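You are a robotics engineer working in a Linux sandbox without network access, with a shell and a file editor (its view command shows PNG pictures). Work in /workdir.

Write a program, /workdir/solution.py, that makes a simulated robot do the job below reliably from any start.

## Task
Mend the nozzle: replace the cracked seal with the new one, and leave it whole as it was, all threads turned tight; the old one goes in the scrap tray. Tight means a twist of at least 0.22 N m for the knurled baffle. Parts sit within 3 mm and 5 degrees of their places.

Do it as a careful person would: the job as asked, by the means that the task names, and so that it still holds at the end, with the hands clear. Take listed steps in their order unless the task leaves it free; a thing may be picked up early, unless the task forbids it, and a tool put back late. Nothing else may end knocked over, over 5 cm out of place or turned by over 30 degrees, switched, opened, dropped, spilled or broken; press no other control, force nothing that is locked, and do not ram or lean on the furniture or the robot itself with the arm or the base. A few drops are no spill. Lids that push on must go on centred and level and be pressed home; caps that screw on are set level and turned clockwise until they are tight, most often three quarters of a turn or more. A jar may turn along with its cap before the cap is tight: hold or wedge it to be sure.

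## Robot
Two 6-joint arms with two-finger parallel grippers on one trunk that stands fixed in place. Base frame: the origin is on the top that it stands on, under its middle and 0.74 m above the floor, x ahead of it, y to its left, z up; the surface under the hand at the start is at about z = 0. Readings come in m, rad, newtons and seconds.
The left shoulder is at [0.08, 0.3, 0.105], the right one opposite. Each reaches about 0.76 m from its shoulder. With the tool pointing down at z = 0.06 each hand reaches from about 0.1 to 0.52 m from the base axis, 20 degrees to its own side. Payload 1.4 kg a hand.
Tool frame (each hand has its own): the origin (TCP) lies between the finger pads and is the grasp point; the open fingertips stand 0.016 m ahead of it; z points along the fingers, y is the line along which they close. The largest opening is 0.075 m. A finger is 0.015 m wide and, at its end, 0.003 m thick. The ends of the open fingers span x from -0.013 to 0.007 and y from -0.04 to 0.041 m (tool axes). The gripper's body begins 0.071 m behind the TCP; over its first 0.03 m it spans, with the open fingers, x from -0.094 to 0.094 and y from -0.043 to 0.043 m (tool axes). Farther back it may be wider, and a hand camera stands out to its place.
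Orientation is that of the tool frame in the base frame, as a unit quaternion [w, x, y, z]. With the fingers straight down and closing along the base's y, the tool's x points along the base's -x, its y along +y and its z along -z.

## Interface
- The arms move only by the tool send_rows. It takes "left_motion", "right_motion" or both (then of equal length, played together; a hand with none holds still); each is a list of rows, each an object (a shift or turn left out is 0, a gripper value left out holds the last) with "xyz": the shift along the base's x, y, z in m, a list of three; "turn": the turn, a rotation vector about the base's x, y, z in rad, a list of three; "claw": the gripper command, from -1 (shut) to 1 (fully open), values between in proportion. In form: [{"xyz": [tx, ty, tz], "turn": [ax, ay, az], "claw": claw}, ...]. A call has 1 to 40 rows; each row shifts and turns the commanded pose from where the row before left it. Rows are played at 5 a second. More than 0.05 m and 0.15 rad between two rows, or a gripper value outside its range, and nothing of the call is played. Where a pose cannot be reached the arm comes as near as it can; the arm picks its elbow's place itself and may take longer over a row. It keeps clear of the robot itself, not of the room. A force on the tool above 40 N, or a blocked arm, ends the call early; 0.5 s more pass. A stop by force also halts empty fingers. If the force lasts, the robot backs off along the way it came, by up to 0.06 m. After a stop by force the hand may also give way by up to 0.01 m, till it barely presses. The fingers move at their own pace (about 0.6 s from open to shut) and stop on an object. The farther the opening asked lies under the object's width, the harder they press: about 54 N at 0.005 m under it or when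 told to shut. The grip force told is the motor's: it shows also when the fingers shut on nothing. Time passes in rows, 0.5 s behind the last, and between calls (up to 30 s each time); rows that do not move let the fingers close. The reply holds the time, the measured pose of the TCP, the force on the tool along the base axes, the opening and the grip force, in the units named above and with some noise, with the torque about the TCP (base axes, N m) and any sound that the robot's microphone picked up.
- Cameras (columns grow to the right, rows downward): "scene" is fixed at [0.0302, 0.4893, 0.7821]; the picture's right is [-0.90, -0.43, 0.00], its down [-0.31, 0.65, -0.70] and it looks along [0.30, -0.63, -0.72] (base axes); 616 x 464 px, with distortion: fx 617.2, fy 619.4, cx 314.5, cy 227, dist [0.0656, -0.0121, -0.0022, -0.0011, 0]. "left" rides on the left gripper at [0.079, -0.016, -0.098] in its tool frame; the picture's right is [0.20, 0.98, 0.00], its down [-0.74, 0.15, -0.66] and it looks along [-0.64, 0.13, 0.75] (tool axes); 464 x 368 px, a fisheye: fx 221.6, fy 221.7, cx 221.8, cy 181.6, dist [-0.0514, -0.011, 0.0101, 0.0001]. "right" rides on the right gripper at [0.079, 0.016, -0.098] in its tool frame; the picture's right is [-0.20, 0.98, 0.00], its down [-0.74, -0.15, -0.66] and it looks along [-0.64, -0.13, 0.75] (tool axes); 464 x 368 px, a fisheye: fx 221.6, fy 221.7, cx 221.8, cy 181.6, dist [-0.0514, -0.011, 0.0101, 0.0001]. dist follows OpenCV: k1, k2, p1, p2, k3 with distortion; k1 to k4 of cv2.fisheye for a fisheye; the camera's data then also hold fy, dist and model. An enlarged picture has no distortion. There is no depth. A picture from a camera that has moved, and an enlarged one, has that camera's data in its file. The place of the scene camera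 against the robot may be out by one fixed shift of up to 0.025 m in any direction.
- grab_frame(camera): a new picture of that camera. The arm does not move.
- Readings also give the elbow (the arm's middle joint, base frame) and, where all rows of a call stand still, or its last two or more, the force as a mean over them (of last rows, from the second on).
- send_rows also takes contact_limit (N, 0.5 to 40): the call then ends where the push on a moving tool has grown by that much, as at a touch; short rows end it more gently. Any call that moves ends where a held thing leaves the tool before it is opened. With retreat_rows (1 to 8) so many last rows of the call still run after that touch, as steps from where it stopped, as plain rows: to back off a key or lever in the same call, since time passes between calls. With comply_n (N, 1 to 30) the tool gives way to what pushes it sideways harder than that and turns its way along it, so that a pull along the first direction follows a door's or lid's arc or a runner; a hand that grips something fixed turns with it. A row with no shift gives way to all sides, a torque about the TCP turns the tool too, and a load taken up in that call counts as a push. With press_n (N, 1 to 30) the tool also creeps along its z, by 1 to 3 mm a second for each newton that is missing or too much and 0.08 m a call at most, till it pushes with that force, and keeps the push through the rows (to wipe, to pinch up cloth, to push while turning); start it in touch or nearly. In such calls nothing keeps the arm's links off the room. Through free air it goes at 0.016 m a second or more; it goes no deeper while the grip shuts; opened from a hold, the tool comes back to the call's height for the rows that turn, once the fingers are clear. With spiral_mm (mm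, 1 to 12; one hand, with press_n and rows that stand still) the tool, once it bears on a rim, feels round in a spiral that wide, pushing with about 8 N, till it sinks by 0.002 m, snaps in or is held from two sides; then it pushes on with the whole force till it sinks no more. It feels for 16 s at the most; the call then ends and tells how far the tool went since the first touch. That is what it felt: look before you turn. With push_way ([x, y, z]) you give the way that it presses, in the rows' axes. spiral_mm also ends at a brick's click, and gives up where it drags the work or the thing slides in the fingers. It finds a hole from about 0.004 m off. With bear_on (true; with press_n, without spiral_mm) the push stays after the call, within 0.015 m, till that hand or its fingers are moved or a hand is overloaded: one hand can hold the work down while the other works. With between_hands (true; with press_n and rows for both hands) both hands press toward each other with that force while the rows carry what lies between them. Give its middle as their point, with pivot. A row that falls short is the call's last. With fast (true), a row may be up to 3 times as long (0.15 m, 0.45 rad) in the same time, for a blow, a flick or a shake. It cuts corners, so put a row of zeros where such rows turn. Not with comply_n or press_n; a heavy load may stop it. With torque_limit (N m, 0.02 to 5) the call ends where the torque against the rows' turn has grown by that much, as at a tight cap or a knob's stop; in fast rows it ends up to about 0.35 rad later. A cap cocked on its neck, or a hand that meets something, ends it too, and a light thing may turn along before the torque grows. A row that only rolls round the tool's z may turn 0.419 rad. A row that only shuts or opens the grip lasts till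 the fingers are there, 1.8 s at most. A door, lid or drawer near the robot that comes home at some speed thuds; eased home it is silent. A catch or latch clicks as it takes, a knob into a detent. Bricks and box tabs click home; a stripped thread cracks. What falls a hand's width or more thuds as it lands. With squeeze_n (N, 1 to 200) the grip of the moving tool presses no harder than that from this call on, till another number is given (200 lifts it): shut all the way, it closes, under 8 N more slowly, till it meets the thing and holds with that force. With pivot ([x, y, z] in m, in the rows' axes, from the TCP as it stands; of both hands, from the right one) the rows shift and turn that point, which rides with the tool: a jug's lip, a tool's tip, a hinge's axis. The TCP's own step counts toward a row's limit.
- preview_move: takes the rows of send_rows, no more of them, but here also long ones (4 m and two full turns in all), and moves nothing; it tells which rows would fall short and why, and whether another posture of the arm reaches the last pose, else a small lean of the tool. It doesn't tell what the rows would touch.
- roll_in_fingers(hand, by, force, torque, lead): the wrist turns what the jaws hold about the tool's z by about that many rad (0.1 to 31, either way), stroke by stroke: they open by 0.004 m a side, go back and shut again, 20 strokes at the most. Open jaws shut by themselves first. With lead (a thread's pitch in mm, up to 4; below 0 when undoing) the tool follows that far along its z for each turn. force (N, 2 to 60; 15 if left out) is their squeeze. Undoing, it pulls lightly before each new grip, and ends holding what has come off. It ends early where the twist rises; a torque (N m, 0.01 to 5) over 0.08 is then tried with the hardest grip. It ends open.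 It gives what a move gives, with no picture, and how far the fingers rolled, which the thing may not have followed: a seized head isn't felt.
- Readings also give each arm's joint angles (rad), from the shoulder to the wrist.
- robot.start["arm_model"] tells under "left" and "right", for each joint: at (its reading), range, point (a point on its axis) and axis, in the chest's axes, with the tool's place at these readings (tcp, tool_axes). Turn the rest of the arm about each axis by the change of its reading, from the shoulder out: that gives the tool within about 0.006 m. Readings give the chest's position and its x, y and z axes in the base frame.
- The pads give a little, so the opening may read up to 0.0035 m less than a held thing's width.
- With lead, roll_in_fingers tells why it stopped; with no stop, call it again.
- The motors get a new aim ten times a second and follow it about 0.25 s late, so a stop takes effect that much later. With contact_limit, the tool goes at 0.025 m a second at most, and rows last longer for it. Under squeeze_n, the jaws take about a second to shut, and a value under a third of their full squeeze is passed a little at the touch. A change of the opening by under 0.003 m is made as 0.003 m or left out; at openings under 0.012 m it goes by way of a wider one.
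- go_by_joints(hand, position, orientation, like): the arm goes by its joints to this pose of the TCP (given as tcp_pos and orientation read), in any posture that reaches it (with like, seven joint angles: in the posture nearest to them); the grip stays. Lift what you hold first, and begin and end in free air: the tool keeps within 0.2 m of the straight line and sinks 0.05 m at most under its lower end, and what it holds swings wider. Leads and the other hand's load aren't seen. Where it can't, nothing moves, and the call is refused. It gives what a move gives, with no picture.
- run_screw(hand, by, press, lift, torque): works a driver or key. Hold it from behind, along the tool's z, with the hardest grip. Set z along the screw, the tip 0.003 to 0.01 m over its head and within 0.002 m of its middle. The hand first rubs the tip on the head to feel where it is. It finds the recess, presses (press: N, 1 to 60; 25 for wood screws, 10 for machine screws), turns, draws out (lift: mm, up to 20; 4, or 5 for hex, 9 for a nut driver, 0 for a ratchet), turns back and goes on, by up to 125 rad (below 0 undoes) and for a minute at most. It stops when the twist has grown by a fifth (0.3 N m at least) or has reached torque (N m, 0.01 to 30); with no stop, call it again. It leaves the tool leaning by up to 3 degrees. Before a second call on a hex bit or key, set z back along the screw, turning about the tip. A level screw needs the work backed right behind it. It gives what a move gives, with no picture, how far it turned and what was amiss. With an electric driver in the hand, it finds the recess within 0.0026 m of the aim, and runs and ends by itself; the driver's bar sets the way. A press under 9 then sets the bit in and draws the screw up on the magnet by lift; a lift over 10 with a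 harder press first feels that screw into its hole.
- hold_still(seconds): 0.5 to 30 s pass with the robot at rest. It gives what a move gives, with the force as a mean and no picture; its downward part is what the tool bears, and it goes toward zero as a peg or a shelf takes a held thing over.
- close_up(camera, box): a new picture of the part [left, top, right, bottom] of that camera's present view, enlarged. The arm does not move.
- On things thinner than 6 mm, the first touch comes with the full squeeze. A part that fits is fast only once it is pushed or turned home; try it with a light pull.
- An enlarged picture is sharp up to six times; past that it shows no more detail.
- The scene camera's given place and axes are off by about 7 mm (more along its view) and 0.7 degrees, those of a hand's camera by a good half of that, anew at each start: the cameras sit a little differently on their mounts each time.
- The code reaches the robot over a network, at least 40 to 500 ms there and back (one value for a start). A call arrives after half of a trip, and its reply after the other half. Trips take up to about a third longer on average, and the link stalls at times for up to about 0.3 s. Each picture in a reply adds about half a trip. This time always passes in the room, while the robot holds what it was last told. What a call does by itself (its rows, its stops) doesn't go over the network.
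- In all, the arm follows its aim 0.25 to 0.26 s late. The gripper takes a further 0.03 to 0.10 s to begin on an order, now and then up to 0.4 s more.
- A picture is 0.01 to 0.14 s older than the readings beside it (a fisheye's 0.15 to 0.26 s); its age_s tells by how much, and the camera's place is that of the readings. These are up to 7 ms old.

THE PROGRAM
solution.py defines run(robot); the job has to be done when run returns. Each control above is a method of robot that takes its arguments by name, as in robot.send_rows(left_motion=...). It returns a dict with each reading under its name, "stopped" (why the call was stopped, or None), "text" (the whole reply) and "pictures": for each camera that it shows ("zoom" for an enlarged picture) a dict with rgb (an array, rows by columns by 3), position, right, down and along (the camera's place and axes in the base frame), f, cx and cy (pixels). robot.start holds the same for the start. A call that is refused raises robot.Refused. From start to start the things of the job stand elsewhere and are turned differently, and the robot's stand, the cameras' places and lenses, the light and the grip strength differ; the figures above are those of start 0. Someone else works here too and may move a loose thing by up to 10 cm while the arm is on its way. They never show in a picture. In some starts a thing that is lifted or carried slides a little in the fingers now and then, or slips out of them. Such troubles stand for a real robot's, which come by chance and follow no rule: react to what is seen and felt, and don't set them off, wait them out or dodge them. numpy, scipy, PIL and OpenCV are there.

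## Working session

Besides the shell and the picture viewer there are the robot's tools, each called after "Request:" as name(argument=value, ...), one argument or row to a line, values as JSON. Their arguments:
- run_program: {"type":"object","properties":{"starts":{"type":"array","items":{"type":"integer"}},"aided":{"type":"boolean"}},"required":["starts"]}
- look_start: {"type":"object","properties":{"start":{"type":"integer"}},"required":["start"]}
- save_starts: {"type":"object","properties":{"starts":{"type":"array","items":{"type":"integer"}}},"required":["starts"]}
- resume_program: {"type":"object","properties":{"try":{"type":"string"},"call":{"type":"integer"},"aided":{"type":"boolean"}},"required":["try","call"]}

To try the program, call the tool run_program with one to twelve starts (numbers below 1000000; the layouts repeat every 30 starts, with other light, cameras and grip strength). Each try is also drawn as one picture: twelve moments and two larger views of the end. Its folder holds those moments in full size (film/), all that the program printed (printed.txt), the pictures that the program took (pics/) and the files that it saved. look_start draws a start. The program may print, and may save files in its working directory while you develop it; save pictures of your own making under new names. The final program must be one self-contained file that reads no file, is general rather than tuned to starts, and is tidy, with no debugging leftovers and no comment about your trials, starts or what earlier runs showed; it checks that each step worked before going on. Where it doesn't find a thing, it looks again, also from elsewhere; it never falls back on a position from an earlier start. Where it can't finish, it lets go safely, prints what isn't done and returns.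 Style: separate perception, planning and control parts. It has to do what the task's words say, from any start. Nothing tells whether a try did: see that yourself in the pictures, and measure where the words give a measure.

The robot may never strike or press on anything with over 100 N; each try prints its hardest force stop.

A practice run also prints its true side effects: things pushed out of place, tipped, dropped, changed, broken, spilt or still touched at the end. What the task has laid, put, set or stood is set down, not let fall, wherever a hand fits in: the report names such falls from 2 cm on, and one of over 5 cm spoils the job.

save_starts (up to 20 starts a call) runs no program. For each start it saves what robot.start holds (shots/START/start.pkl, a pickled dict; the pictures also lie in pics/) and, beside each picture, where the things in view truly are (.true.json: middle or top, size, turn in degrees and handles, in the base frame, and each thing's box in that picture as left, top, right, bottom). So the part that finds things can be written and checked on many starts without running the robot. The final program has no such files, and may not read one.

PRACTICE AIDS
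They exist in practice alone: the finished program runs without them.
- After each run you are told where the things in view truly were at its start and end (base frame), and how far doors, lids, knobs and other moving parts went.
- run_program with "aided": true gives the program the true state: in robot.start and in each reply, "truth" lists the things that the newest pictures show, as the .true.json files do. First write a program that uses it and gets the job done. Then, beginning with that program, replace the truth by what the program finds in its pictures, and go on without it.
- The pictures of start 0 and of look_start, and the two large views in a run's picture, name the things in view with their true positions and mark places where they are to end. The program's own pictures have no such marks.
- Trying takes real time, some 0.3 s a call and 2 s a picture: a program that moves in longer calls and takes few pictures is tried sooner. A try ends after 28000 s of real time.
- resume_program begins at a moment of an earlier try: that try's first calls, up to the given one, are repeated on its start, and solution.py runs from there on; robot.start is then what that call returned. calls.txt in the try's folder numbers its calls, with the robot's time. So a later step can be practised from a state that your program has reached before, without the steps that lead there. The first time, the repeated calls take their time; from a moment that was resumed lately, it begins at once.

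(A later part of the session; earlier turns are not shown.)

```bash
cd /workdir && cat src/h_arm.py
```

```text
# ======================================================================================
# Control, part 1: the arm with its camera
# ======================================================================================

class Arm:
    """Moves and pictures in true (calibrated) poses. While it holds a part, load is that part and
    held its place in the tool frame."""

    STILL = np.zeros(6)

    def __init__(self, robot, side):
        self.robot, self.side = robot, side
        self.chain = Chain(robot.start, side)
        self.load, self.held = None, None
        self.note(robot.start)
        self.fisheye = View(robot.start["pictures"][side])
        self.calibration = Calibration(self.chain, self.q, inv(self.read) @ self.fisheye.pose)
        self.reach = Reach(self.calibration)

    def note(self, reply):
        w, x, y, z = reply[self.side + "_orientation"]
        self.read = pose(Rotation.from_quat([x, y, z, w]).as_matrix(), reply[self.side + "_tcp_pos"])
        self.q = np.array(reply[self.side + "_joint angles"])[self.chain.used]
        self.opening = reply[self.side + "_finger_gap"]
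        self.torque = np.array(reply[self.side + "_torque"])
        self.refused = "out of reach" in reply["text"]
        self.stopped = bool(reply["stopped"]) or self.refused
        if self.load and not self.grips(self.load, self.held):
            part, self.load = self.load, None
            raise Trouble(f"the {part.name} is not between the fingers")

    def call(self, control, **arguments):
        try:
            return getattr(self.robot, control)(**arguments)
        except self.robot.Refused as refusal:
            raise Trouble(f"the robot refused a call ({refusal})") from refusal

    def grips(self, part, held):
        return -6 * MM < self.opening - part.width(held) < 3 * MM

    @property
    def tool(self):
        return self.calibration.tool(self.read, self.q)

    @property
    def camera(self):
        return self.tool @ self.calibration.mount()

    def motion(self, steps, **more):
        rows = [{"xyz": [float(v) for v in step[:3]], "turn": [float(v) for v in step[3:]], **more} for step in steps]
        return {self.side + "_motion": rows}

    def steps_through(self, path, stride, swing):
        """The shifts and turns, in the readings' terms, that lead through these poses."""
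        steps, here, last = [], self.tool, self.read
        for goal in path:
            d = gap_between(here, goal)
            n = int(np.ceil(max(np.linalg.norm(d[:3]) / stride, np.linalg.norm(d[3:]) / swing) - 1e-6))
            for k in range(1, n + 1):
                q = self.calibration.joints_for(blend(here, goal, k / n))
                if q is None:
                    q = self.calibration.joints_for(self.reach.leaned(blend(here, goal, k / n)))
                steps.append(gap_between(last, self.chain.tool_at(q)))
                last = self.chain.tool_at(q)
            here = goal
        return steps

    def route(self, goal):
        return self.reach.route(self.tool, goal, direct=self.load is not None)

    def may_go(self, goal):
        """Whether the way to a pose keeps clear of the robot's body and its other arm."""
        try:
            steps = self.steps_through(self.route(goal)[::-3][::-1], 0.3, 1.0)
        except Trouble:
            return False
        return "fall short" not in self.call("preview_move", **self.motion(steps or [self.STILL]))["text"]

    def follow(self, path, stride=0.03, swing=0.13, fast=False, **limits):
        """Go through these poses in straight lines. Tells whether no limit stopped the arm."""
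        steps = self.steps_through(path, stride, swing) + [self.STILL]
        for first in range(0, len(steps), 40):
            self.note(self.call("send_rows", **self.motion(steps[first:first + 40]), fast=fast, **limits))
            if self.refused or self.stopped and not limits:
                raise Trouble("the arm was stopped on its way")
            if self.stopped:
                return False
        return True

    def travel(self, goal):
        self.follow(self.route(goal), stride=0.025 if self.load else 0.04)

    def approach(self, goal):
        self.follow([goal], stride=0.015)

    def settle(self, goal, within=1.2 * MM):
        """Go to a pose and work off what friction leaves over."""
        for _ in range(4):
            miss = gap_between(self.tool, goal)
            size = np.linalg.norm(miss[:5] * [1, 1, 0.5, 0.04, 0.04])
            if size < within:
                break
            self.follow([goal if size > 3 * MM else blend(self.tool, goal, 0.7)], stride=0.01)

    def lower(self, goal, force=12):
        """Go down to a pose, or till something bars the way, and then bear on that only lightly.
        Tells by how much it fell short."""
        beyond = 0.0
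        for _ in range(8):
            before = self.tool[2, 3]
            free = self.follow([goal], stride=0.005, contact_limit=force)
            short = self.tool[2, 3] - goal[2, 3]
            beyond = beyond + short if free else 0.0
            if short < 2.5 * MM or before - self.tool[2, 3] < MM:
                break
        if beyond > 4 * MM:
            self.follow([shift(z=beyond - 3 * MM) @ self.tool], stride=0.005)
        return short

    def rise(self, height):
        """Go straight up by this much; at the end of its reach, the hand leans."""
        levels = np.linspace(0, height, int(height / 0.015) + 2)[1:]
        self.follow([self.reach.leaned(shift(z=z) @ self.tool) for z in levels], stride=0.008)

    def open(self, width):
        self.load = None
        self.note(self.call("send_rows", **self.motion([self.STILL], claw=min(2 * width / FULL_OPENING - 1, 1))))

    def grip(self, part, place, squeeze=None):
        """Shut the fingers on a part that lies at this place."""
        shut, held = self.motion([self.STILL] * 3, claw=-1), inv(self.tool) @ place
        for _ in range(3):
            self.note(self.call("send_rows", **shut, squeeze_n=squeeze or part.squeeze))
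            if self.opening < part.width(held) + MM:
                break
        if not self.grips(part, held):
            self.open(part.opening_for(held))
            raise Trouble(f"the fingers did not get hold of the {part.name}")
        self.load, self.held = part, inv(self.tool) @ place
        self.held[1, 3] -= part.middle(self.held)[1]

    def look(self, points=None, fingers=False):
        """A picture from the hand: the whole view, or enlarged to these points of the base frame.
        The fingers are blanked out unless they are asked for."""
        if points is None:
            picture = self.call("grab_frame", camera=self.side)["pictures"][self.side]
        else:
            uv = self.fisheye.pixels(apply(inv(self.camera), points))
            size = np.array([self.fisheye.width, self.fisheye.height])
            middle = np.clip((uv.min(0) + uv.max(0)) / 2, 60, size - 60)
            half = np.clip(np.ptp(uv, axis=0).max() / 2 + 6, 40, 125)
            box = [int(v) for v in (*np.maximum(middle - half, 0), *np.minimum(middle + half, size))]
            picture = self.call("close_up", camera=self.side, box=box)["pictures"]["zoom"]
        view = View(picture)
        self.read = view.pose @ inv(self.calibration.given_mount)
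        view.pose = self.camera
        for side in () if fingers else (-1, 1):
            view.block(apply(self.tool, beside(np.vstack([FINGER, FINGER_ROOT]), self.opening, side)))
        return view
```

```bash
cd /workdir && cat src/j_job.py
```

```text
# ======================================================================================
# Control, part 3: the job
# ======================================================================================

TRIES = 8
SEATED = 3 * MM
STROKE, MOST_STROKES = 1.9, 12
BINDING, TIGHT = 0.2, 0.5  # N m as the wrist reads them, its own friction of some 0.1 N m included


class Job:
    """Takes the nozzle apart, scraps the cracked seal and builds the nozzle up with the new one."""

    def __init__(self, robot):
        self.arm, self.idle_arm = Arm(robot, "right"), Arm(robot, "left")
        self.reach = self.arm.reach
        self.bench = Bench([self.arm.chain.base, self.idle_arm.chain.base])
        self.planner = Planner(self.reach, self.bench, self.arm.may_go)
        self.eyes = Eyes(self.arm, self.bench, self.planner)
        self.steps = [("make room for the working arm", self.make_room, None),
                      ("find the things", self.eyes.survey, None),
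                      ("bring the new seal within easy reach", self.bring_near, NEW_SEAL),
                      *((f"take off the {part.name}", self.put_aside, part) for part in WORN_STACK[:0:-1]),
                      ("put the cracked seal in the scrap tray", self.scrap, OLD_SEAL),
                      *((f"put on the {part.name}", self.put_on, part) for part in MENDED_STACK),
                      ("turn the baffle tight", self.tighten, BAFFLE),
                      ("see that the cracked seal is still in the tray", self.scrap, OLD_SEAL)]

    def run(self):
        """Work through the steps; one that does not work is begun again from what is seen then."""
        while self.steps:
            name, step, part = self.steps[0]
            for attempt in range(TRIES):
                try:
                    if attempt:
                        self.get_clear(part)
                    step(part) if part else step()
                    break
                except Trouble as trouble:
                    print(f"Trying to {name}: {trouble}.")
            else:
                raise Trouble(f"no way was found to {name}")
            self.steps.pop(0)

    def get_clear(self, part):
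        """Raise the hand from the work. A loose part that it does not hold has to be looked for anew."""
        arm = self.arm
        self.bench.places.pop(part, None)
        if arm.load and arm.load in self.bench.stack or part and not arm.load:
            arm.open(part.opening)
        arm.rise(max(LOOKING_HEIGHT - arm.tool[2, 3], 0.002))

    def withdraw(self):
        """Set down what is still held, and draw the hand back from the work."""
        arm = self.arm
        self.get_clear(arm.load)
        if arm.load:
            self.set_down(arm.load, self.planner.parking)
        arm.travel(self.reach.leaned(hand_at(polar(self.reach.base, 0.2, 0, 0.19), 0)))

    # ---- the steps

    def make_room(self):
        """Draw the idle hand in close to its shoulder, and swing it round to the side."""
        arm = self.idle_arm
        places = [(0.17, bearing) for bearing in np.linspace(0, 1.6, 9)] + [(0.22, 1.6)]
        path = [hand_at(polar(arm.chain.base, radius, bearing, 0.14), bearing) for radius, bearing in places]
        try:
            arm.follow(path, stride=0.02)
        except Trouble as trouble:
            print(f"The idle arm stays where it has got to: {trouble}.")

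    def bring_near(self, part):
        if not self.arm.load:
            self.eyes.locate(part)
        if self.arm.load or tilt_of(self.planner.taking(part, self.bench.places[part]) @ FINGERS_DOWN) > 4 * DEG:
            self.put_aside(part)

    def put_aside(self, part):
        self.take(part)
        self.set_down(part, self.planner.parking)

    def scrap(self, part):
        arm, bench = self.arm, self.bench
        if not arm.load:
            self.eyes.visit(TRAY)
            if part in bench.places:
                self.eyes.see(part, bench.places[part])
            self.eyes.locate(part)
        if not bench.in_tray(part):
            self.take(part)
            self.eyes.visit(TRAY)
            self.set_down(part, self.planner.scrapping)
            if not (self.eyes.see(TRAY, bench.places[TRAY]) and bench.in_tray(part)):
                raise Trouble(f"the {part.name} is not in the tray")

    def put_on(self, part):
        if not self.arm.load:
            self.eyes.locate(part)
        if part not in self.bench.stack or not self.is_seated(part, part.thread):
            self.take(part)
            if tilt_of(FINGERS_DOWN @ self.arm.held) > 7 * DEG:
                self.put_aside(part)
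                self.take(part)
            if tilt_of(FINGERS_DOWN @ self.arm.held) > 16 * DEG:
                raise Trouble(f"the {part.name} sits askew in the fingers")
            self.slide_on(part)
            if not self.is_seated(part, part.thread):
                raise Trouble(f"the {part.name} is not on its seat")

    def tighten(self, part):
        """Screw the baffle down stroke by stroke till it binds, and then turn it tight."""
        arm = self.arm
        self.put_on(part)
        nozzle, foot = self.reach_for(part)
        for _ in range(MOST_STROKES):
            self.grip_for_stroke(part, nozzle, foot, STROKE)
            free = arm.follow(self.stroke(part, nozzle, foot, STROKE, -STROKE), torque_limit=BINDING)
            turned = STROKE - wrap(yaw_of_hand(arm.tool) - self.reach.bearing(nozzle))
            foot = max(foot - PITCH * turned / (2 * np.pi), part.seat)
            arm.open(part.opening)
            if (not free or foot == part.seat) and self.nip_up(part, nozzle, foot):
                break
        else:
            raise Trouble(f"the {part.name} does not go tight")
        if not self.is_seated(part):
            self.put_aside(part)
            raise Trouble(f"the {part.name} went tight above its seat")

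    def nip_up(self, part, nozzle, foot):
        """Turn the baffle on in small steps. Tells whether the twist twice in a row was enough."""
        arm, twists = self.arm, [0.0]
        self.grip_for_stroke(part, nozzle, foot, 0.4, squeeze=45)
        while len(twists) < 20 and min(twists[-2:]) < TIGHT and (len(twists) < 8 or max(twists) > 1.5 * BINDING):
            arm.follow([arm.tool @ pose(rot(Z * 0.04))])
            twists.append(arm.torque[2])
        arm.open(part.opening)
        return min(twists[-2:]) >= TIGHT

    # ---- work at the nozzle

    def look_at_stem(self, part):
        """The nozzle's place and how high the part's foot stands on it, or None if it is not there."""
        nozzle, place = self.eyes.on_stem(part)
        if place is None:
            self.bench.stack.remove(part)
            raise Trouble(f"the {part.name} is not on the stem")
        return nozzle, (inv(nozzle) @ place)[2, 3]

    def is_seated(self, part, unscrewed=0.0):
        _, foot = self.look_at_stem(part)
        return foot < part.seat + unscrewed + SEATED

    def reach_for(self, part):
        """Bring the open fingers down round the uppermost part on the stem."""
        arm = self.arm
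        arm.open(part.opening)
        nozzle, foot = self.look_at_stem(part)
        foot = max(foot, part.seat)
        arm.approach(self.reach.leaned(grasp_on(part, self.planner.on_axis(nozzle, foot + part.height + 0.004))))
        nozzle = self.eyes.see_nozzle()
        if arm.lower(grasp_on(part, self.planner.on_axis(nozzle, foot))) > 4 * MM:
            raise Trouble(f"the fingers do not get round the {part.name}")
        return nozzle, foot

    def take_off(self, part):
        arm = self.arm
        nozzle, foot = self.reach_for(part)
        if part.thread:
            self.unscrew(part, nozzle, foot)
        else:
            arm.settle(grasp_on(part, self.planner.on_axis(nozzle, foot)))
            arm.grip(part, self.planner.on_axis(nozzle, foot))
        self.bench.stack.remove(part)
        arm.rise(STUD_TOP + 0.008 - (arm.tool @ arm.held)[2, 3])

    def stroke(self, part, nozzle, foot, first, last):
        """The hand's poses as it turns the baffle from one roll to another and follows the thread."""
        return [grasp_on(part, self.planner.on_axis(nozzle, foot + PITCH * (roll - first) / (2 * np.pi)), roll)
                for roll in np.linspace(first, last, 3)[1:]]

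    def grip_for_stroke(self, part, nozzle, foot, roll, squeeze=None):
        arm, place = self.arm, self.planner.on_axis(nozzle, foot)
        arm.follow([grasp_on(part, place), grasp_on(part, place, roll)], swing=0.3, fast=True)
        arm.settle(grasp_on(part, place, roll))
        arm.grip(part, place @ upright((0, 0, 0), roll), squeeze)

    def unscrew(self, part, nozzle, foot):
        """Turn the baffle back stroke by stroke, till it follows a light pull."""
        arm = self.arm
        for _ in range(MOST_STROKES):
            self.grip_for_stroke(part, nozzle, foot, -STROKE)
            path = self.stroke(part, nozzle, foot, -STROKE, STROKE)
            arm.follow(path)
            foot = min(foot + PITCH * STROKE / np.pi, part.seat + part.thread)
            if foot > part.seat + 0.8 * part.thread:
                before = arm.tool[2, 3]
                arm.follow([shift(z=0.006) @ arm.tool], stride=0.002, contact_limit=10)
                if arm.tool[2, 3] - before > 3 * MM:
                    return
                arm.follow(path[-1:])
            arm.open(part.opening)
        raise Trouble(f"the {part.name} does not come off")

    def over_stem(self, nozzle, foot):
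        """The tool's pose that has the held part on the stem's axis, turned as it was if that can be."""
        place = self.planner.on_axis(nozzle, foot)
        roll = yaw_of_hand(inv(self.arm.held))
        return self.reach.leaned(place @ upright((0, 0, 0), -roll if abs(roll) > 65 * DEG else 0) @ inv(self.arm.held))

    def slide_on(self, part):
        """Thread the held part on to the stem, lower it to its seat and let go."""
        arm = self.arm
        mouth = STUD_TOP if part.thread else STEM_TOP
        arm.travel(self.over_stem(self.bench.nozzle, STUD_TOP + 0.008))
        nozzle = self.eyes.see_nozzle()
        arm.settle(self.over_stem(nozzle, mouth + 0.005))
        nozzle = self.eyes.see_nozzle()
        arm.settle(self.over_stem(nozzle, mouth + 0.003))
        bottom = part.seat + part.thread
        for foot, force in ((max(mouth - 0.01, bottom), 12), (bottom, 12 if part.thread else 18)):
            short = arm.lower(self.over_stem(nozzle, foot - 1.5 * MM), force)
            if short > 1.5 * MM + SEATED:
                raise Trouble(f"the {part.name} catches on the stem")
        arm.open(part.opening)
        self.bench.stack.append(part)
        arm.rise(LOOKING_HEIGHT - arm.tool[2, 3])

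    # ---- work on the table

    def take(self, part):
        """Get a part into the fingers, from wherever it is, and measure how it sits there."""
        if not self.arm.load:
            self.eyes.locate(part)
            self.take_off(part) if part in self.bench.stack else self.pick_up(part)
        self.eyes.see_load()

    def pick_up(self, part):
        arm, places = self.arm, self.bench.places
        grip = inv(places[part]) @ self.planner.taking(part, places[part])
        self.planner.balked.append(places[part] @ grip)
        arm.open(part.opening_for(inv(grip)))
        for move, height in ((arm.travel, 0.07), (arm.approach, part.height + 0.008)):
            move(self.reach.leaned(shift(z=height) @ places[part] @ grip))
            if not (self.eyes.hidden(part) or self.eyes.see(part, places[part])):
                raise Trouble(f"the {part.name} is no longer where it was")
        grasp = places[part] @ grip
        arm.settle(self.reach.leaned(shift(z=part.height + 0.003) @ grasp), within=1.5 * MM)
        if arm.lower(grasp) > 5 * MM:
            raise Trouble(f"the fingers do not get round the {part.name}")
        arm.settle(grasp, within=1 * MM)
        arm.grip(part, places.pop(part))
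        self.planner.balked.clear()
        arm.rise(0.04)

    def rest(self, part, goal):
        """Lower the held part till it rests where this pose of the tool puts it. Returns its pose."""
        arm = self.arm
        arm.travel(self.reach.leaned(shift(z=0.05) @ goal))
        arm.approach(self.reach.leaned(shift(z=0.03) @ goal))
        if arm.lower(shift(z=-4 * MM) @ goal) > 0.02:
            self.bench.barred.append(part.middle(goal @ arm.held))
            raise Trouble(f"something is in the way of the {part.name}")
        return arm.tool @ arm.held

    def regrip(self, part, goal):
        """Stand the held part on its rim and take it anew from nearer its top. The fingers stay round it
        meanwhile, so that it cannot roll away."""
        arm, planned = self.arm, goal @ self.arm.held
        try:
            grasp = self.planner.grasp(part, planned, [yaw_of_hand(inv(arm.held))])
            if tilt_of(FINGERS_DOWN @ inv(grasp) @ planned) > tilt_of(FINGERS_DOWN @ arm.held) - 10 * DEG:
                raise Trouble(f"there is no room to take the {part.name} anew")
        except Trouble:
            self.bench.barred.append(part.middle(planned))
            raise
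        place = self.rest(part, goal)
        grasp = shift(*(part.middle(place) - part.middle(planned))) @ grasp
        arm.open(2 * part.radius + 0.012)
        arm.follow([shift(z=4 * MM) @ grasp], swing=0.1)
        arm.settle(grasp, within=2 * MM)
        arm.grip(part, place)
        arm.rise(0.04)
        self.eyes.see_load()

    def change_pinch(self, part, goal):
        """Stand a part that is held by its faces where there is room round it, and take it anew."""
        self.bench.places[part] = self.rest(part, goal)
        self.arm.open(part.opening)
        self.arm.rise(0.05)
        self.take(part)

    def set_down(self, part, plan):
        """Set the held part down as this method of the planner chooses, let go and see where it stands."""
        arm = self.arm
        for _ in range(TRIES):
            goal = plan(part, arm.held)
            if abs((goal @ arm.held)[2, 2]) > 0.5:
                break
            self.change_pinch(part, goal) if by_faces(arm.held) else self.regrip(part, goal)
        else:
            raise Trouble(f"the {part.name} cannot be turned upright")
        place = self.rest(part, goal)
        arm.open(part.opening)
        arm.rise(0.05)
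        guess = part.resting(levelled(place), np.r_[part.middle(place)[:2], part.lowest(place) + 1.5 * MM])
        if not self.eyes.see(part, guess, 0.012 + 0.012 * np.sin(tilt_of(place))):
            raise Trouble(f"the {part.name} is not where it was set down")


def run(robot):
    job = Job(robot)
    try:
        job.run()
        print("The nozzle is mended.")
    except Trouble as trouble:
        print(f"Stopped: {trouble}. Not done: {'; '.join(name for name, _, _ in job.steps)}.")
    try:
        job.withdraw()
    except Trouble as trouble:
        print(f"The hand could not be drawn back: {trouble}.")
```

```bash
cd /workdir && cat src/e_things.py && cat dev/res.py && cat tmp/ed.py && cat dev/t9.py && cat tmp/x1.py && cat mk.sh
```

```text
# ======================================================================================
# Perception, part 4: the things of the job
# ======================================================================================

class Thing:
    """Something that is looked for: at first by a patch of its looks, with this radius and at this
    level over the table, then by its outline."""

    def __init__(self, name, shape, likeness, radius, height, level):
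        self.name, self.shape, self.likeness = name, shape, likeness
        self.radius, self.height, self.level = radius, height, level

    def middle(self, place):
        return apply(place, Z * self.height / 2)


class Part(Thing):
    """One round part of the stack. Its frame has its origin in the middle of its foot. seat is the
    foot's height in the nozzle, squeeze the force that it is gripped with, and thread the last bit
    of the way to its seat, which it goes by being screwed. It is gripped at its waist."""

    def __init__(self, name, likeness, seat, squeeze, profile, thread=0.0):
        self.corners = np.array([c[:2] for c in profile]) * MM
        radius, height = self.corners.max(0)
        super().__init__(name, Shape([Lathe(profile)]), likeness, radius, height, 0.6 * height)
        self.seat, self.squeeze, self.profile, self.thread = seat, squeeze, profile, thread
        self.waist = self.corners[self.corners[:, 0] == radius, 1].mean()
        self.opening = min(2 * radius + 0.018, FULL_OPENING)

    def width(self, held):
        """What the fingers span when the part has this pose in the tool frame."""
        return self.height if by_faces(held) else 2 * self.radius

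    def opening_for(self, held):
        return self.height + 0.012 if by_faces(held) else self.opening

    def lowest(self, place):
        return place[2, 3] + (self.corners @ [-np.sin(tilt_of(place)), place[2, 2]]).min()

    def resting(self, turned, spot):
        """The part's pose when it is turned so and has its middle over a spot that it rests on."""
        place = pose(turned[:3, :3], spot) @ shift(z=-self.height / 2)
        return shift(z=spot[2] - self.lowest(place)) @ place

    def turned_over(self, place):
        return place @ shift(z=self.height) @ FINGERS_DOWN


def seal_profile(cue):
    return [(15.65, 1, cue), (22.5, 0, cue), (22.5, 10, cue), (21.5, 11, cue), (15.65, 11, ANY)]


FULL_OPENING = 0.075
STEM_TOP, STUD_TOP, PITCH = 0.104, 0.118, 1.25 * MM
TRAY_SIZE, TRAY_FLOOR, TRAY_TAPER = np.array([0.13, 0.10, 0.03]), 0.004, 0.0035
LEAFLET_WIDTH, LEAFLET_LENGTH, LEAFLET_LEAN = 0.42, 0.3, 26 * DEG

OLD_SEAL = Part("cracked seal", tinted(29, 6, 0.4), 0.036, 12, seal_profile(ANY))
NEW_SEAL = Part("new seal", tinted(140, 20, 0.55), 0.036, 12, seal_profile(GREEN))
FLOW_RING = Part("flow ring", black, 0.047, 20, [
    (15.7, 1, DARK), (26, 0, DARK), (26, 12, DARK), (23, 15, DARK), (15.7, 15, ANY)])
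SLEEVE = Part("pattern sleeve", tinted(17, 8, 0.7), 0.062, 20, [
    (15.7, 0.8, ANY), (22, 0, ANY), (22, 9.8, None), (24.8, 9.8, ORANGE), (28.7, 13.8, ORANGE),
    (28.7, 29.9, ORANGE), (26.7, 32, ORANGE), (15.7, 32, ANY)])
TOOTHED_RING = Part("toothed ring", rough_steel, 0.094, 20, [
    (15.7, 1, ANY), (24, 0, ANY), (24, 8, None), (19.2, 8, None), (19.2, 12, ANY), (15.7, 12, ANY)])
BAFFLE = Part("knurled baffle", brass, 0.106, 30, [
    (0, 1, None), (4, 1, None), (5, 0, ANY), (18.5, 0.3, GOLD), (18.5, 13.8, ANY), (16.5, 16, ANY),
    (0, 16, None)], thread=0.005)
WORN_STACK = [OLD_SEAL, FLOW_RING, SLEEVE, TOOTHED_RING, BAFFLE]
MENDED_STACK = [NEW_SEAL, FLOW_RING, SLEEVE, TOOTHED_RING, BAFFLE]

BODY = [(0, 4, None), (27.4, 4, None), (27.4, 12.5, None), (24, 12.5, None), (24, 36, None), (0, 36, None)]
STEM = [(0, 36, None), (15, 36, ANY), (15, 102, ANY), (13, 104, ANY), (3.9, 104, None), (3.9, 118, None),
        (0, 118, None)]


def nozzle_shape(stack, unscrewed=False):
    """The bolted plate, red bail, body and stem with these parts on it; x runs along the black grip.
    An unscrewed baffle stands on the top of its thread."""
    edges = []
    for s in (-1, 1):
        edges += [edge((-0.068, s * 0.048, 0.002), (0.068, s * 0.048, 0.002), s * Y, DARK, 36, 0.002),
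                  edge((s * 0.068, -0.048, 0.002), (s * 0.068, 0.048, 0.002), s * X, DARK, 26, 0.002),
                  edge((-0.06, -0.025, 0.0162), (-0.06, 0.025, 0.0162), s * X, RED, 14, 0.0047)]
        edges += [edge((-0.05, s * 0.033, 0.0176), (-0.01, s * 0.033, 0.023), q * Y, RED, 12, 0.0047)
                  for q in (-1, 1)]
    lathes = [Lathe(part.profile, part.seat + unscrewed * part.thread) for part in stack] + [Lathe(BODY), Lathe(STEM)]
    return Shape(lathes, edges, [((0.02, -0.012, 0.008), (0.113, 0.012, 0.033))])


def tray_shape():
    """The outer edges of the tray's rim and of its narrower foot."""
    edges = []
    for s, (z, inset) in itertools.product((-1, 1), ((0.0, TRAY_TAPER), (TRAY_SIZE[2], 0.0))):
        x, y = TRAY_SIZE[:2] / 2 - inset
        edges += [edge((0.012 - x, s * y, z), (x - 0.012, s * y, z), s * Y, RED, 24),
                  edge((s * x, 0.012 - y, z), (s * x, y - 0.012, z), s * X, RED, 18)]
    x, y = TRAY_SIZE[:2] / 2 - TRAY_TAPER - 0.5 * MM
    return Shape(edges=edges, boxes=[((-x, -y, 0.0), (x, y, TRAY_SIZE[2] - MM))])


NOZZLE = Thing("nozzle", nozzle_shape(WORN_STACK), SLEEVE.likeness, SLEEVE.radius, 0.122, 0.083)
TRAY = Thing("scrap tray", tray_shape(), tinted(-2, 10, 0.65), 0.07, TRAY_SIZE[2], 0.015)

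# A finger's outline: (x, distance from its pad, z) in the tool frame.
FINGER = np.array([(-40, 1.45, -23.4), (-6.3, -0.14, 14.6), (6.5, 0.06, 16), (6.5, 2.9, 16),
                   (6.8, 7.6, -11.6), (7, 15, -30)]) * MM
FINGER_ROOT = np.array([(7, 36, -57), (-5, 0, -58), (-50, 0, -45)]) * MM


def beside(points, opening, side):
    return (points + Y * opening / 2) * [1, side, 1]


def fingers_shape(opening):
    edges = []
    for s in (-1, 1):
        root, heel, tip, nail, knee, back = beside(FINGER, opening, s)
        edges += [edge(root, heel, -s * Y, DARK, 16), edge(heel, tip, -s * Y, DARK, 7)[:-1],
                  edge(tip, nail, X + Z, DARK, 5)[1:-1], edge(nail, knee, s * Y, DARK, 14),
                  edge(knee, back, s * Y, DARK, 10)]
    return Shape(edges=edges)


def attitudes(*tilts):
    return [pose(rot(Z * yaw) @ rot(Y * tilt * DEG))
            for tilt in tilts for yaw in np.arange(16 if tilt % 180 else 1) * np.pi / 8]


def fit_part(view, part, guess, span, cover=()):
    """The best fit of a part that lies much as guessed, but up to span away."""
    spread = spread_of(span, 0.003, 0.6 * DEG) if lies_flat(guess) else spread_of(0.008, 0.008, 10 * DEG)
    starts = likely_shifts(view, part.shape, guess, span, 5 if lies_flat(guess) else 2)
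    return best_of((Fit(view, part.shape, guess, spread, 2 * MM, start, cover) for start in starts), 0.8)


def facing(fit):
    """How squarely the camera sees a part's top (1) or its foot (-1)."""
    return -unit(fit.in_camera[:3, 3]) @ fit.in_camera[:3, 2]


def colour_agrees(view, part, place):
    """Whether the near half of the face that a part turns to the camera has the colour of that part."""
    eye = (inv(place) @ view.pose)[:3, 3]
    face = part.height * (eye[2] > part.height / 2)
    arc = [polar((0, 0), part.radius - 4 * MM, heading(eye) + turn, face) for turn in np.linspace(-1.5, 1.5, 13)]
    uv = view.pixels(apply(inv(view.pose) @ place, arc))
    u, v = uv[view.shows(uv)].round().astype(int).T
    colour, share = (colourless, 0.6) if part in (FLOW_RING, TOOTHED_RING) else (part.likeness, 0.2)
    return colour(view)[v, u].sum() > share * len(arc)


def teeth_agree(view, place):
    """Whether the face of the toothed ring that the camera sees is rippled or plain, as this place has it."""
    from_top = (inv(place) @ view.pose)[2, 3] > 0
    circle = [polar((0, 0), 0.0215, turn, 0.011 * from_top) for turn in np.arange(0, 360, 2) * DEG]
    grey = view.colours(view.pixels(apply(inv(view.pose) @ place, circle)))[:, 1]
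    return from_top == (np.linalg.norm(np.fft.rfft(grey)[14:60]) > 0.015 * grey.sum())


def fit_any_way_up(view, part, guesses, span, cover):
    """The best fit of a part from guesses at how it lies. Lying flat and on its foot is thought likelier."""
    def merit(fit):
        return fit.evidence + 12 * lies_flat(fit.place) + 3 * fit.place[2, 2]

    fits = []
    for guess in guesses:
        fits.append(fit_part(view, part, guess, span if lies_flat(guess) else 0.7 * span, cover))
        best = max(fits, key=merit)
        if len(fits) > 1 and best.score > 0.7 and lies_flat(best.place):
            break
    twins = best, fit_part(view, part, part.turned_over(best.place), 4 * MM, cover)
    return max(twins, key=lambda fit: merit(fit) + 60 * (part is TOOTHED_RING and teeth_agree(view, fit.place)))


def corners(place, x, y, low, high):
    return apply(place, list(itertools.product((-x, x), (-y, y), (low, high))))


# usage: res.py run  -> troubles per start
import sys,glob,re
for d in sorted(glob.glob(f'/workdir/runs/{sys.argv[1]}_*')):
    L=open(d+'/dev.txt').read().split('\n'); want=False; out=[]; prev=''
    for l in L:
        if '>>>>' in l or '!!' in l:
            if l[13:60]!=prev: out.append(l[:120])
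            prev=l[13:60]; want=True
        elif want and ('== pick_up' in l or '== take_off' in l): out.append('    '+re.sub(r'tilt\[.*?\] yaw \S+ ','',last[16:170])); want=False
        if ' fit ' in l: last=l
    if out: print('##',d.split('/')[-1]); print('\n'.join(out))
def sub(f,a,b):
    f='/workdir/src/'+f if not f.startswith('dev/') else '/workdir/'+f
    s=open(f).read(); assert s.count(a)==1,(f,a[:60],s.count(a)); open(f,'w').write(s.replace(a,b))
def between(f,a,b,new):
    """replace from the start of a up to (not including) b"""
    f='/workdir/src/'+f if not f.startswith('dev/') else '/workdir/'+f
    s=open(f).read(); assert s.count(a)==1,(f,a[:60],s.count(a)); i=s.index(a); j=s.index(b,i+1) if b else len(s)
    open(f,'w').write(s[:i]+new+s[j:])
# resume after a part has been lost: survey anew, fetch it and park it
def _resumed():
    first=pickle.load(open(f'/workdir/shots/{START}/start.pkl','rb'))
    sinit=Spy.__init__
    def init(s,r): sinit(s,r); s.start=first
    Spy.__init__=init
    jinit=Job.__init__
    def g(job,r):
        jinit(job,r); job.arm.note(r.send_rows(**job.arm.motion([Arm.STILL],claw=1))); LIMIT[0]=CLOCK[1]+700
        job.steps[:]=[job.steps[1]]+[('see',job.eyes.locate,p) for p in GONE[:-1]]+[('fetch',job.put_aside,(GONE or [NEW_SEAL])[-1])]
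        for p in GONE: WORN_STACK.remove(p); job.bench.stack.remove(p)
        NOZZLE.shape=nozzle_shape(WORN_STACK)
    Job.__init__=g
_resumed()
START=5043; GONE=[]
#!/bin/bash
cd /workdir; cat src/*.py dev/wrap.py "$@" > solution.py; python3 -m py_compile solution.py
```

```bash
cd /workdir && cat src/i_eyes.py && cat src/b_shapes.py
```

```text
# ======================================================================================
# Control, part 2: looking about
# ======================================================================================

SURE = 0.45
EDGE_ON = 0.15  # a ring that faces the camera less than this looks like any two straight edges
LOOKING_HEIGHT = 0.15
RESTING_TILTS = (0, 180, 20, 160, 42, 138, 90, 64)  # degrees: flat, propped up, on a rim, on the sleeve's cone
LOOKOUTS = [(0.21, 0.3, 8), (0.21, 1.1, 8), (0.21, -0.5, 8), (0.18, 0.7, 0), (0.18, -0.1, 0), (0.18, 1.35, 0),
            (0.18, -0.9, 0), (0.26, 0.7, 25), (0.26, -0.1, 25), (0.26, 1.3, 25), (0.26, -0.9, 25), (0.21, -1.6, 8)]
NOZZLE_VIEWS = [(-0.04, 0.165, 0), (-0.02, 0.16, -1), (-0.02, 0.16, 1), (-0.10, 0.10, 0), (0, 0.15, 0)]


class Eyes:
    """Takes the camera where it is needed and keeps the bench up to date with what it shows."""

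    def __init__(self, arm, bench, planner):
        self.arm, self.bench, self.planner = arm, bench, planner
        self.calibration, self.reach = arm.calibration, arm.reach
        self.in_vain = []

    def lookouts(self):
        """Wide pictures, from one lookout after another."""
        for radius, bearing, lean in LOOKOUTS:
            goal = self.reach.leaned(hand_at(polar(self.reach.base, radius, bearing, 0.19), bearing, lean * DEG))
            if self.planner.has_room(goal):
                self.arm.travel(goal)
                yield self.arm.look()

    def without_leaflet(self, view, above=0.0):
        """The picture with the leaflet, which shows the parts too, blanked out from this height up."""
        if self.bench.leaflet is not None:
            half = LEAFLET_WIDTH / 2
            view.block(apply(self.bench.board(), [(0, -half, above), (0, half, above),
                                                  (0, half, LEAFLET_LENGTH), (0, -half, LEAFLET_LENGTH)]))
        return view

    def along_leaflet(self):
        """Wide pictures of the leaflet's foot, where a part that rolls may come to rest."""
        for share in () if self.bench.leaflet is None else (0, 0.33, -0.33):
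            self.arm.travel(self.planner.lookout(self.bench.leaflet @ shift(y=share * LEAFLET_WIDTH)))
            yield self.without_leaflet(self.arm.look(), 0.05)

    def survey(self):
        """Calibrate the arm on its own fingers and on the nozzle, and find the other things."""
        self.find_nozzle()
        self.learn_from_nozzle()
        lookouts = self.lookouts()
        views = list(itertools.islice(lookouts, 3))
        leaflet, strength = find_board(views, LEAFLET_WIDTH, LEAFLET_LEAN, self.bench.nozzle[:3, 3])
        if strength > 0.2:
            self.bench.leaflet = leaflet
        for thing in (TRAY, NEW_SEAL):
            self.find(thing, views)

    def learn_from_fingers(self):
        arm, predict = self.arm, self.calibration.fingers_seen
        view = arm.look(apply(arm.tool, np.vstack([beside(FINGER[:5], arm.opening, side) for side in (-1, 1)])), True)
        expected, spread = self.calibration.expect(predict)
        fit = fit_around(view, fingers_shape(arm.opening), view.pose @ expected, spread, 0.007, enough=0.85)
        if fit.score > SURE:
            self.calibration.learn(predict, fit)
        return fit.score > SURE

    def find_nozzle(self):
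        fingers_known = False
        for view in self.lookouts():
            fingers_known = fingers_known or self.learn_from_fingers()
            view.pose = self.arm.camera
            starts = [upright(p, yaw) for p in likely_places(view, NOZZLE, 1.0, 2) for yaw in TURNS]
            spread = spread_of(0.03, 0.015, 3 * DEG, 0.2)
            fit = best_of((Fit(view, NOZZLE.shape, start, spread, 0.012) for start in starts), 0.7)
            if fingers_known and fit and fit.score > 0.55:
                self.calibration.first_nozzle = upright(fit.place[:3, 3] * [1, 1, 0], heading(fit.place[:3, 0]))
                self.calibration.learn(self.calibration.nozzle_seen(self.arm.read, self.arm.q), fit)
                self.bench.nozzle = self.calibration.nozzle()
                return
        raise Trouble("the nozzle was not found")

    def learn_from_nozzle(self):
        good = 0
        for back, height, roll in NOZZLE_VIEWS:
            bearing = self.reach.bearing(self.bench.nozzle)
            goal = hand_at(polar(self.bench.nozzle[:3, 3], back, bearing, height), bearing + roll)
            self.arm.travel(self.reach.leaned(goal))
            fit = self.fit_nozzle(self.nozzle_picture(), WORN_STACK, 0.008)
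            if fit.score > SURE:
                self.calibration.learn(self.calibration.nozzle_seen(self.arm.read, self.arm.q), fit)
                self.bench.nozzle, good = self.calibration.nozzle(), good + 1
        if good < 3:
            raise Trouble("the nozzle could not be measured")

    def nozzle_picture(self):
        points = [corners(self.bench.nozzle, 0.07, 0.05, 0, 0), corners(self.bench.nozzle, 0.02, 0.02, 0.1, 0.125)]
        if self.arm.load:
            points.append(self.outline_of(self.arm.load, self.arm.tool @ self.arm.held))
        return self.arm.look(np.vstack(points))

    def outline_of(self, thing, place, margin=0.0):
        return corners(place, thing.radius + margin, thing.radius + margin, -margin / 2, thing.height + margin / 2)

    def load_cover(self):
        return [(self.arm.load.shape, self.arm.tool @ self.arm.held)] if self.arm.load else []

    def nozzle_cover(self):
        return [(nozzle_shape(self.bench.stack), self.bench.nozzle)]

    def fit_nozzle(self, view, stack, step=0.003):
        expected, spread = self.calibration.expect(self.calibration.nozzle_seen(self.arm.read, self.arm.q))
        shapes = [nozzle_shape(stack)] + [nozzle_shape(stack, unscrewed=True)] * (BAFFLE in stack)
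        place, cover = view.pose @ expected, self.load_cover()
        return best_of((fit_around(view, shape, place, spread, step, 2, 0.65, cover) for shape in shapes), 0.65)

    def see_load(self, view=None):
        """Measure where the held part sits between the fingers: it may have slid or swung there."""
        arm, part = self.arm, self.arm.load
        view = view or arm.look(self.outline_of(part, arm.tool @ arm.held, 0.005))
        middle = shift(*part.middle(arm.held))
        slides = sorted(itertools.product((0, -0.004, 0.004, -0.008, 0.008), repeat=2), key=np.linalg.norm)
        starts = (arm.tool @ middle @ pose(rot(Y * swing * DEG), (x, 0, z)) @ inv(middle) @ arm.held
                  for swing in (0, -12, 12, -24, 24) for x, z in slides)
        fit = best_of((Fit(view, part.shape, start, spread_of(0.003, 0.003, 3 * DEG)) for start in starts), 0.7)
        if fit.score > SURE:
            arm.held = inv(arm.tool) @ fit.place

    def see_nozzle(self):
        """The nozzle's place as it looks from here; a held part is measured in the same picture."""
        view = self.nozzle_picture()
        if self.arm.load:
            self.see_load(view)
        fit = self.fit_nozzle(view, self.bench.stack)
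        if fit.score < 0.4:
            raise Trouble("the nozzle cannot be made out")
        return fit.place

    def on_stem(self, part):
        """Go to look at the stem: the nozzle's place, and this part's as the uppermost on it or None."""
        below = [other for other in self.bench.stack if other is not part]
        self.arm.travel(self.reach.leaned(self.planner.on_axis(self.bench.nozzle, LOOKING_HEIGHT) @ FINGERS_DOWN))
        view = self.nozzle_picture()
        nozzle = self.fit_nozzle(view, below + [part]).place
        seat, cover = nozzle @ shift(z=part.seat), [(Shape([Lathe(STEM)]), nozzle)] * (part is not BAFFLE)
        starts = (seat @ shift(z=z) for z in np.arange(0, STUD_TOP + 0.002 - part.seat, 0.004))
        spread = spread_of(0.001, 0.004, DEG)
        fit = best_of((Fit(view, part.shape, start, spread, cover=cover) for start in starts), 0.7)
        if part is FLOW_RING and fit.score < 0.7:  # black on black: it is there if it hides the seal
            seal, spread = below[-1], spread_of(0.001, 0.002, DEG)
            bare = Fit(view, seal.shape, nozzle @ shift(z=seal.seat), spread, cover=cover).score >= 0.35
            return nozzle, None if bare else seat
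        expected = part in self.bench.stack and fit.score > 0.6
        there = expected or fit.score > SURE and colour_agrees(view, part, fit.place)
        return nozzle, fit.place if there else None

    def keep(self, thing, fit):
        """Keep a loose thing's place if the fit is good and not a fit to something else. Tells whether it was."""
        self.bench.places.pop(thing, None)
        if fit.score > SURE and (thing is TRAY or self.bench.gap(thing.middle(fit.place)) > -2 * MM):
            self.bench.places[thing] = fit.place
        return thing in self.bench.places

    def see(self, thing, guess, span=0.012):
        """Measure a loose thing near this place from where the hand is. Tells whether it is there."""
        view = self.arm.look(self.outline_of(thing, guess, span + 0.005))
        cover = self.load_cover() + self.nozzle_cover()
        if thing is TRAY:
            guesses = (guess @ upright((0, 0, 0), turn) for turn in np.arange(0, 180, 15) * DEG)
            spread = spread_of(span, 0.0015, 0.6 * DEG, 0.15)
            fits = (fit_around(view, thing.shape, turned, spread, 0.007, cover=cover) for turned in guesses)
            return self.keep(thing, best_of(fits, 0.7))
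        return self.keep(thing, fit_part(view, thing, guess, span, cover))

    def hidden(self, part):
        """Whether the nozzle hides most of a loose part from the camera."""
        to_nozzle = inv(self.bench.nozzle)
        rim = apply(to_nozzle @ self.bench.places[part], [polar((0, 0), part.radius, turn) for turn in TURNS])
        return nozzle_shape(self.bench.stack).hides((to_nozzle @ self.arm.camera)[:3, 3], rim, 1.5 * MM).mean() > 0.6

    def see_any_way_up(self, part, spot):
        """Tells whether a part rests near this spot; how it lies is measured too."""
        patches = likely_places(self.arm.look(), part, np.linalg.norm(TABLE - spot, axis=-1) < 0.03, 1)
        if not patches or apart(patches[0], self.arm.camera[:3, 3]) > 0.3:
            return False
        view = self.arm.look(self.outline_of(part, upright(patches[0]), 0.025))
        guesses = (part.resting(attitude, patches[0]) for attitude in attitudes(*RESTING_TILTS))
        fit = fit_any_way_up(view, part, guesses, 0.022, self.nozzle_cover())
        if fit.score > SURE and abs(facing(fit)) < EDGE_ON:
            aside = 0.09 * np.sign(facing(fit)) * unit(fit.place[:3, 2] * [1, 1, 0])
            self.arm.travel(self.planner.lookout(shift(*aside) @ fit.place))
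            view = self.arm.look(self.outline_of(part, fit.place, 0.015))
            fit = fit_part(view, part, fit.place, 0.008, self.nozzle_cover())
        plain = fit.evidence > (10 if lies_flat(fit.place) else 25) and abs(facing(fit)) > EDGE_ON
        return plain and colour_agrees(view, part, fit.place) and self.keep(part, fit)

    def find(self, thing, views=()):
        """Look for a loose thing, in these pictures first, and measure its place from nearby. If the search
        has to be repeated, the spots that were visited in vain come last."""
        bench = self.bench
        bench.places.pop(thing, None)
        weight = bench.chances(thing) * (np.linalg.norm(TABLE - self.reach.base, axis=-1) < 0.68)
        for spot in self.in_vain:
            weight = weight * np.where(np.linalg.norm(TABLE - spot, axis=-1) < 0.025, 0.4, 1)
        wide = map(self.without_leaflet, itertools.chain(views, self.lookouts()))
        for view in itertools.chain(wide, self.along_leaflet()):
            for spot in likely_places(view, thing, weight):
                guess = upright(spot, heading(spot - self.reach.base))
                self.arm.travel(self.planner.lookout(guess))
                if self.see(thing, guess, 0.02) if thing is TRAY else self.see_any_way_up(thing, spot):
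                    self.in_vain.clear()
                    return
                self.in_vain.append(spot)
                weight = weight * (np.linalg.norm(TABLE - spot, axis=-1) > 0.012)
        raise Trouble(f"the {thing.name} was not found")

    def visit(self, thing):
        """Go to see a loose thing where it was last, and look for it if it has gone."""
        if thing in self.bench.places:
            self.arm.travel(self.planner.lookout(self.bench.places[thing]))
            if self.see(thing, self.bench.places[thing]):
                return
        self.find(thing, [self.arm.look()])

    def see_cocked(self, part):
        """Tells whether a part hangs askew on the top of the stem."""
        top = apply(self.bench.nozzle, Z * STEM_TOP)
        view = self.arm.look(self.outline_of(part, upright(top), 0.025))
        guesses = (pose(attitude[:3, :3], top + Z * height) @ shift(z=-part.height / 2)
                   for attitude in attitudes(15, 35, 145, 165) for height in (0, part.height))
        fit = fit_any_way_up(view, part, guesses, 0.014, self.nozzle_cover())
        near = np.linalg.norm(part.middle(fit.place) - top - Z * 0.01) < 0.025
        if near and fit.score > 0.6 and fit.evidence > 35 and colour_agrees(view, part, fit.place):
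            self.bench.places[part] = fit.place
        return part in self.bench.places

    def locate(self, part):
        """Look for a part whose place is not known: on the stem, and else on the table."""
        bench = self.bench
        if part not in bench.stack and part not in bench.places:
            views = [self.arm.look()]
            if self.on_stem(part)[1] is not None:
                bench.stack.append(part)
            elif not self.see_cocked(part):
                self.find(part, views + [self.arm.look()])


# ======================================================================================
# Perception, part 1: the shapes of things
# ======================================================================================

# How the colour on the inner side of an outline differs from that on its outer side.
ANY = (0, 0, 0)
DARK = (-0.577, -0.577, -0.577)
RED = (1, -0.8, -0.2)
ORANGE = (0.7, 0, -0.7)
GOLD = (0.4, 0.4, -0.8)
GREEN = (-0.9, 0.9, 0)


def edge_points(centre, tangent, radius, outward, cue, shown=True):
    """Rows of: centre (3), tangent (3), rounding radius, outward way (3), colour cue (3), shown."""
    n = len(centre)
    tangent, outward, cue = (np.broadcast_to(v, (n, 3)) for v in (tangent, outward, cue))
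    return np.c_[centre, tangent, np.full(n, radius), outward, cue, np.broadcast_to(shown, n)]


def edge(a, b, outward, cue, n, radius=0.0, shown=True):
    a, b = np.array(a, float), np.array(b, float)
    along = (np.arange(n)[:, None] + 0.5) / n
    return edge_points(a + along * (b - a), unit(b - a), radius, outward, cue, shown)


def slab_span(start, way, low, high):
    way = np.where(abs(way) < 1e-9, 1e-9, way)
    a, b = (np.asarray(low) - start) / way, (np.asarray(high) - start) / way
    return np.minimum(a, b), np.maximum(a, b)


def behind_box(eye, points, low, high):
    enter, leave = slab_span(eye, points - eye, low, high)
    return np.minimum(leave.min(1), 1) > np.maximum(enter.max(1), 0)


def behind_tube(eye, points, radius, bore, low, high):
    way = points - eye
    a, b, c = (way[:, :2] ** 2).sum(1) + 1e-15, way[:, :2] @ eye[:2], eye[:2] @ eye[:2]
    square = b * b - a * (c - radius ** 2)
    root = np.sqrt(np.maximum(square, 0))
    enter, leave = slab_span(eye[2], way[:, 2], low, high)
    enter = np.maximum(np.maximum((-b - root) / a, enter), 0)
    leave = np.minimum(np.minimum((-b + root) / a, leave), 1)
    widest = np.maximum(*(a * t * t + 2 * b * t + c for t in (enter, leave)))
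    return (square > 0) & (leave > enter) & (widest > bore ** 2)


class Lathe:
    """A round body. Its profile lists corners (radius in mm, height in mm, cue or None), from the
    bottom of the bore round the outside to the top of the bore. A corner with a colour cue is looked
    for where it bounds the body, one with the cue ANY also where it shows as a crease."""

    def __init__(self, profile, z=0.0, n=56):
        self.corners = np.array([c[:2] for c in profile], float) * MM + [0, z]
        self.cues = [c[2] for c in profile]
        self.n = n

    def outline(self, eye):
        corners, rows = self.corners, [np.zeros((0, 14))]
        side = unit(np.roll(corners, -1, 0) - corners)
        normal = np.c_[side[:, 1], -side[:, 0]]
        angle = heading(eye) + (np.arange(self.n) + 0.5) * 2 * np.pi / self.n
        radial = np.c_[np.cos(angle), np.sin(angle), 0 * angle]
        tangent = np.c_[-radial[:, 1], radial[:, 0], 0 * angle]
        for i, ((r, z), cue) in enumerate(zip(corners, self.cues)):
            if cue is None:
                continue
            circle = radial * r + Z * z
            before, after = (radial * normal[k, 0] + Z * normal[k, 1] for k in (i - 1, i))
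            facing_before, facing_after = (((eye - circle) * n).sum(1) for n in (before, after))
            outward = unit(before * abs(facing_after)[:, None] + after * abs(facing_before)[:, None])
            shown = np.maximum(facing_before, facing_after) > 0 if cue == ANY else facing_before * facing_after < 0
            rows.append(edge_points(circle, tangent, 0, outward, cue, shown))
            if i + 1 < len(corners) and self.cues[i + 1] and normal[i, 0] > 0.9:
                r1, z1 = corners[i + 1]
                cosine = (r - (eye[2] - z) * normal[i, 1] / normal[i, 0]) / np.hypot(*eye[:2])
                for sign in (-1, 1):
                    out = rot(Z * (heading(eye) + sign * np.arccos(np.clip(cosine, -1, 1))))[:, 0]
                    rows.append(edge(out * r + Z * z, out * r1 + Z * z1, out, cue,
                                     int((z1 - z) / 0.0026) + 1, shown=abs(cosine) < 1))
        return np.vstack(rows)

    def hides(self, eye, points, grow=-0.4 * MM):
        hidden = np.zeros(len(points), bool)
        bore = min(self.corners[0, 0], self.corners[-1, 0])
        bottom, top = self.corners[:, 1].min() - grow, self.corners[:, 1].max() + grow
        for (r0, z0), (r1, z1) in zip(self.corners[:-1], self.corners[1:]):
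            if z1 - z0 > 0.5 * MM:
                radius = (min(r0, r1) if grow < 0 else max(r0, r1)) + grow
                hidden |= behind_tube(eye, points, radius, bore - grow if bore else 0,
                                      max(z0 - max(grow, 0), bottom), min(z1 + max(grow, 0), top))
        return hidden


class Shape:
    """Round bodies and straight edges whose outline can be looked for, and boxes that hide some."""

    def __init__(self, lathes=(), edges=(), boxes=()):
        self.lathes, self.edges, self.boxes = list(lathes), list(edges), boxes

    def outline(self, eye):
        """Points, tangents, outward normals, cues and visibility."""
        rows = np.vstack([lathe.outline(eye) for lathe in self.lathes] + self.edges)
        normal = unit(np.cross(rows[:, 3:6], rows[:, :3] - eye))
        normal *= np.where((normal * rows[:, 7:10]).sum(1) < 0, -1, 1)[:, None]
        points = rows[:, :3] + rows[:, 6:7] * normal
        return points, rows[:, 3:6], normal, rows[:, 10:13], (rows[:, 13] > 0) & ~self.hides(eye, points)

    def hides(self, eye, points, grow=-0.4 * MM):
        hidden = np.zeros(len(points), bool)
        for lathe in self.lathes:
            hidden |= lathe.hides(eye, points, grow)
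        for low, high in self.boxes:
            hidden |= behind_box(eye, points, low, high)
        return hidden
```

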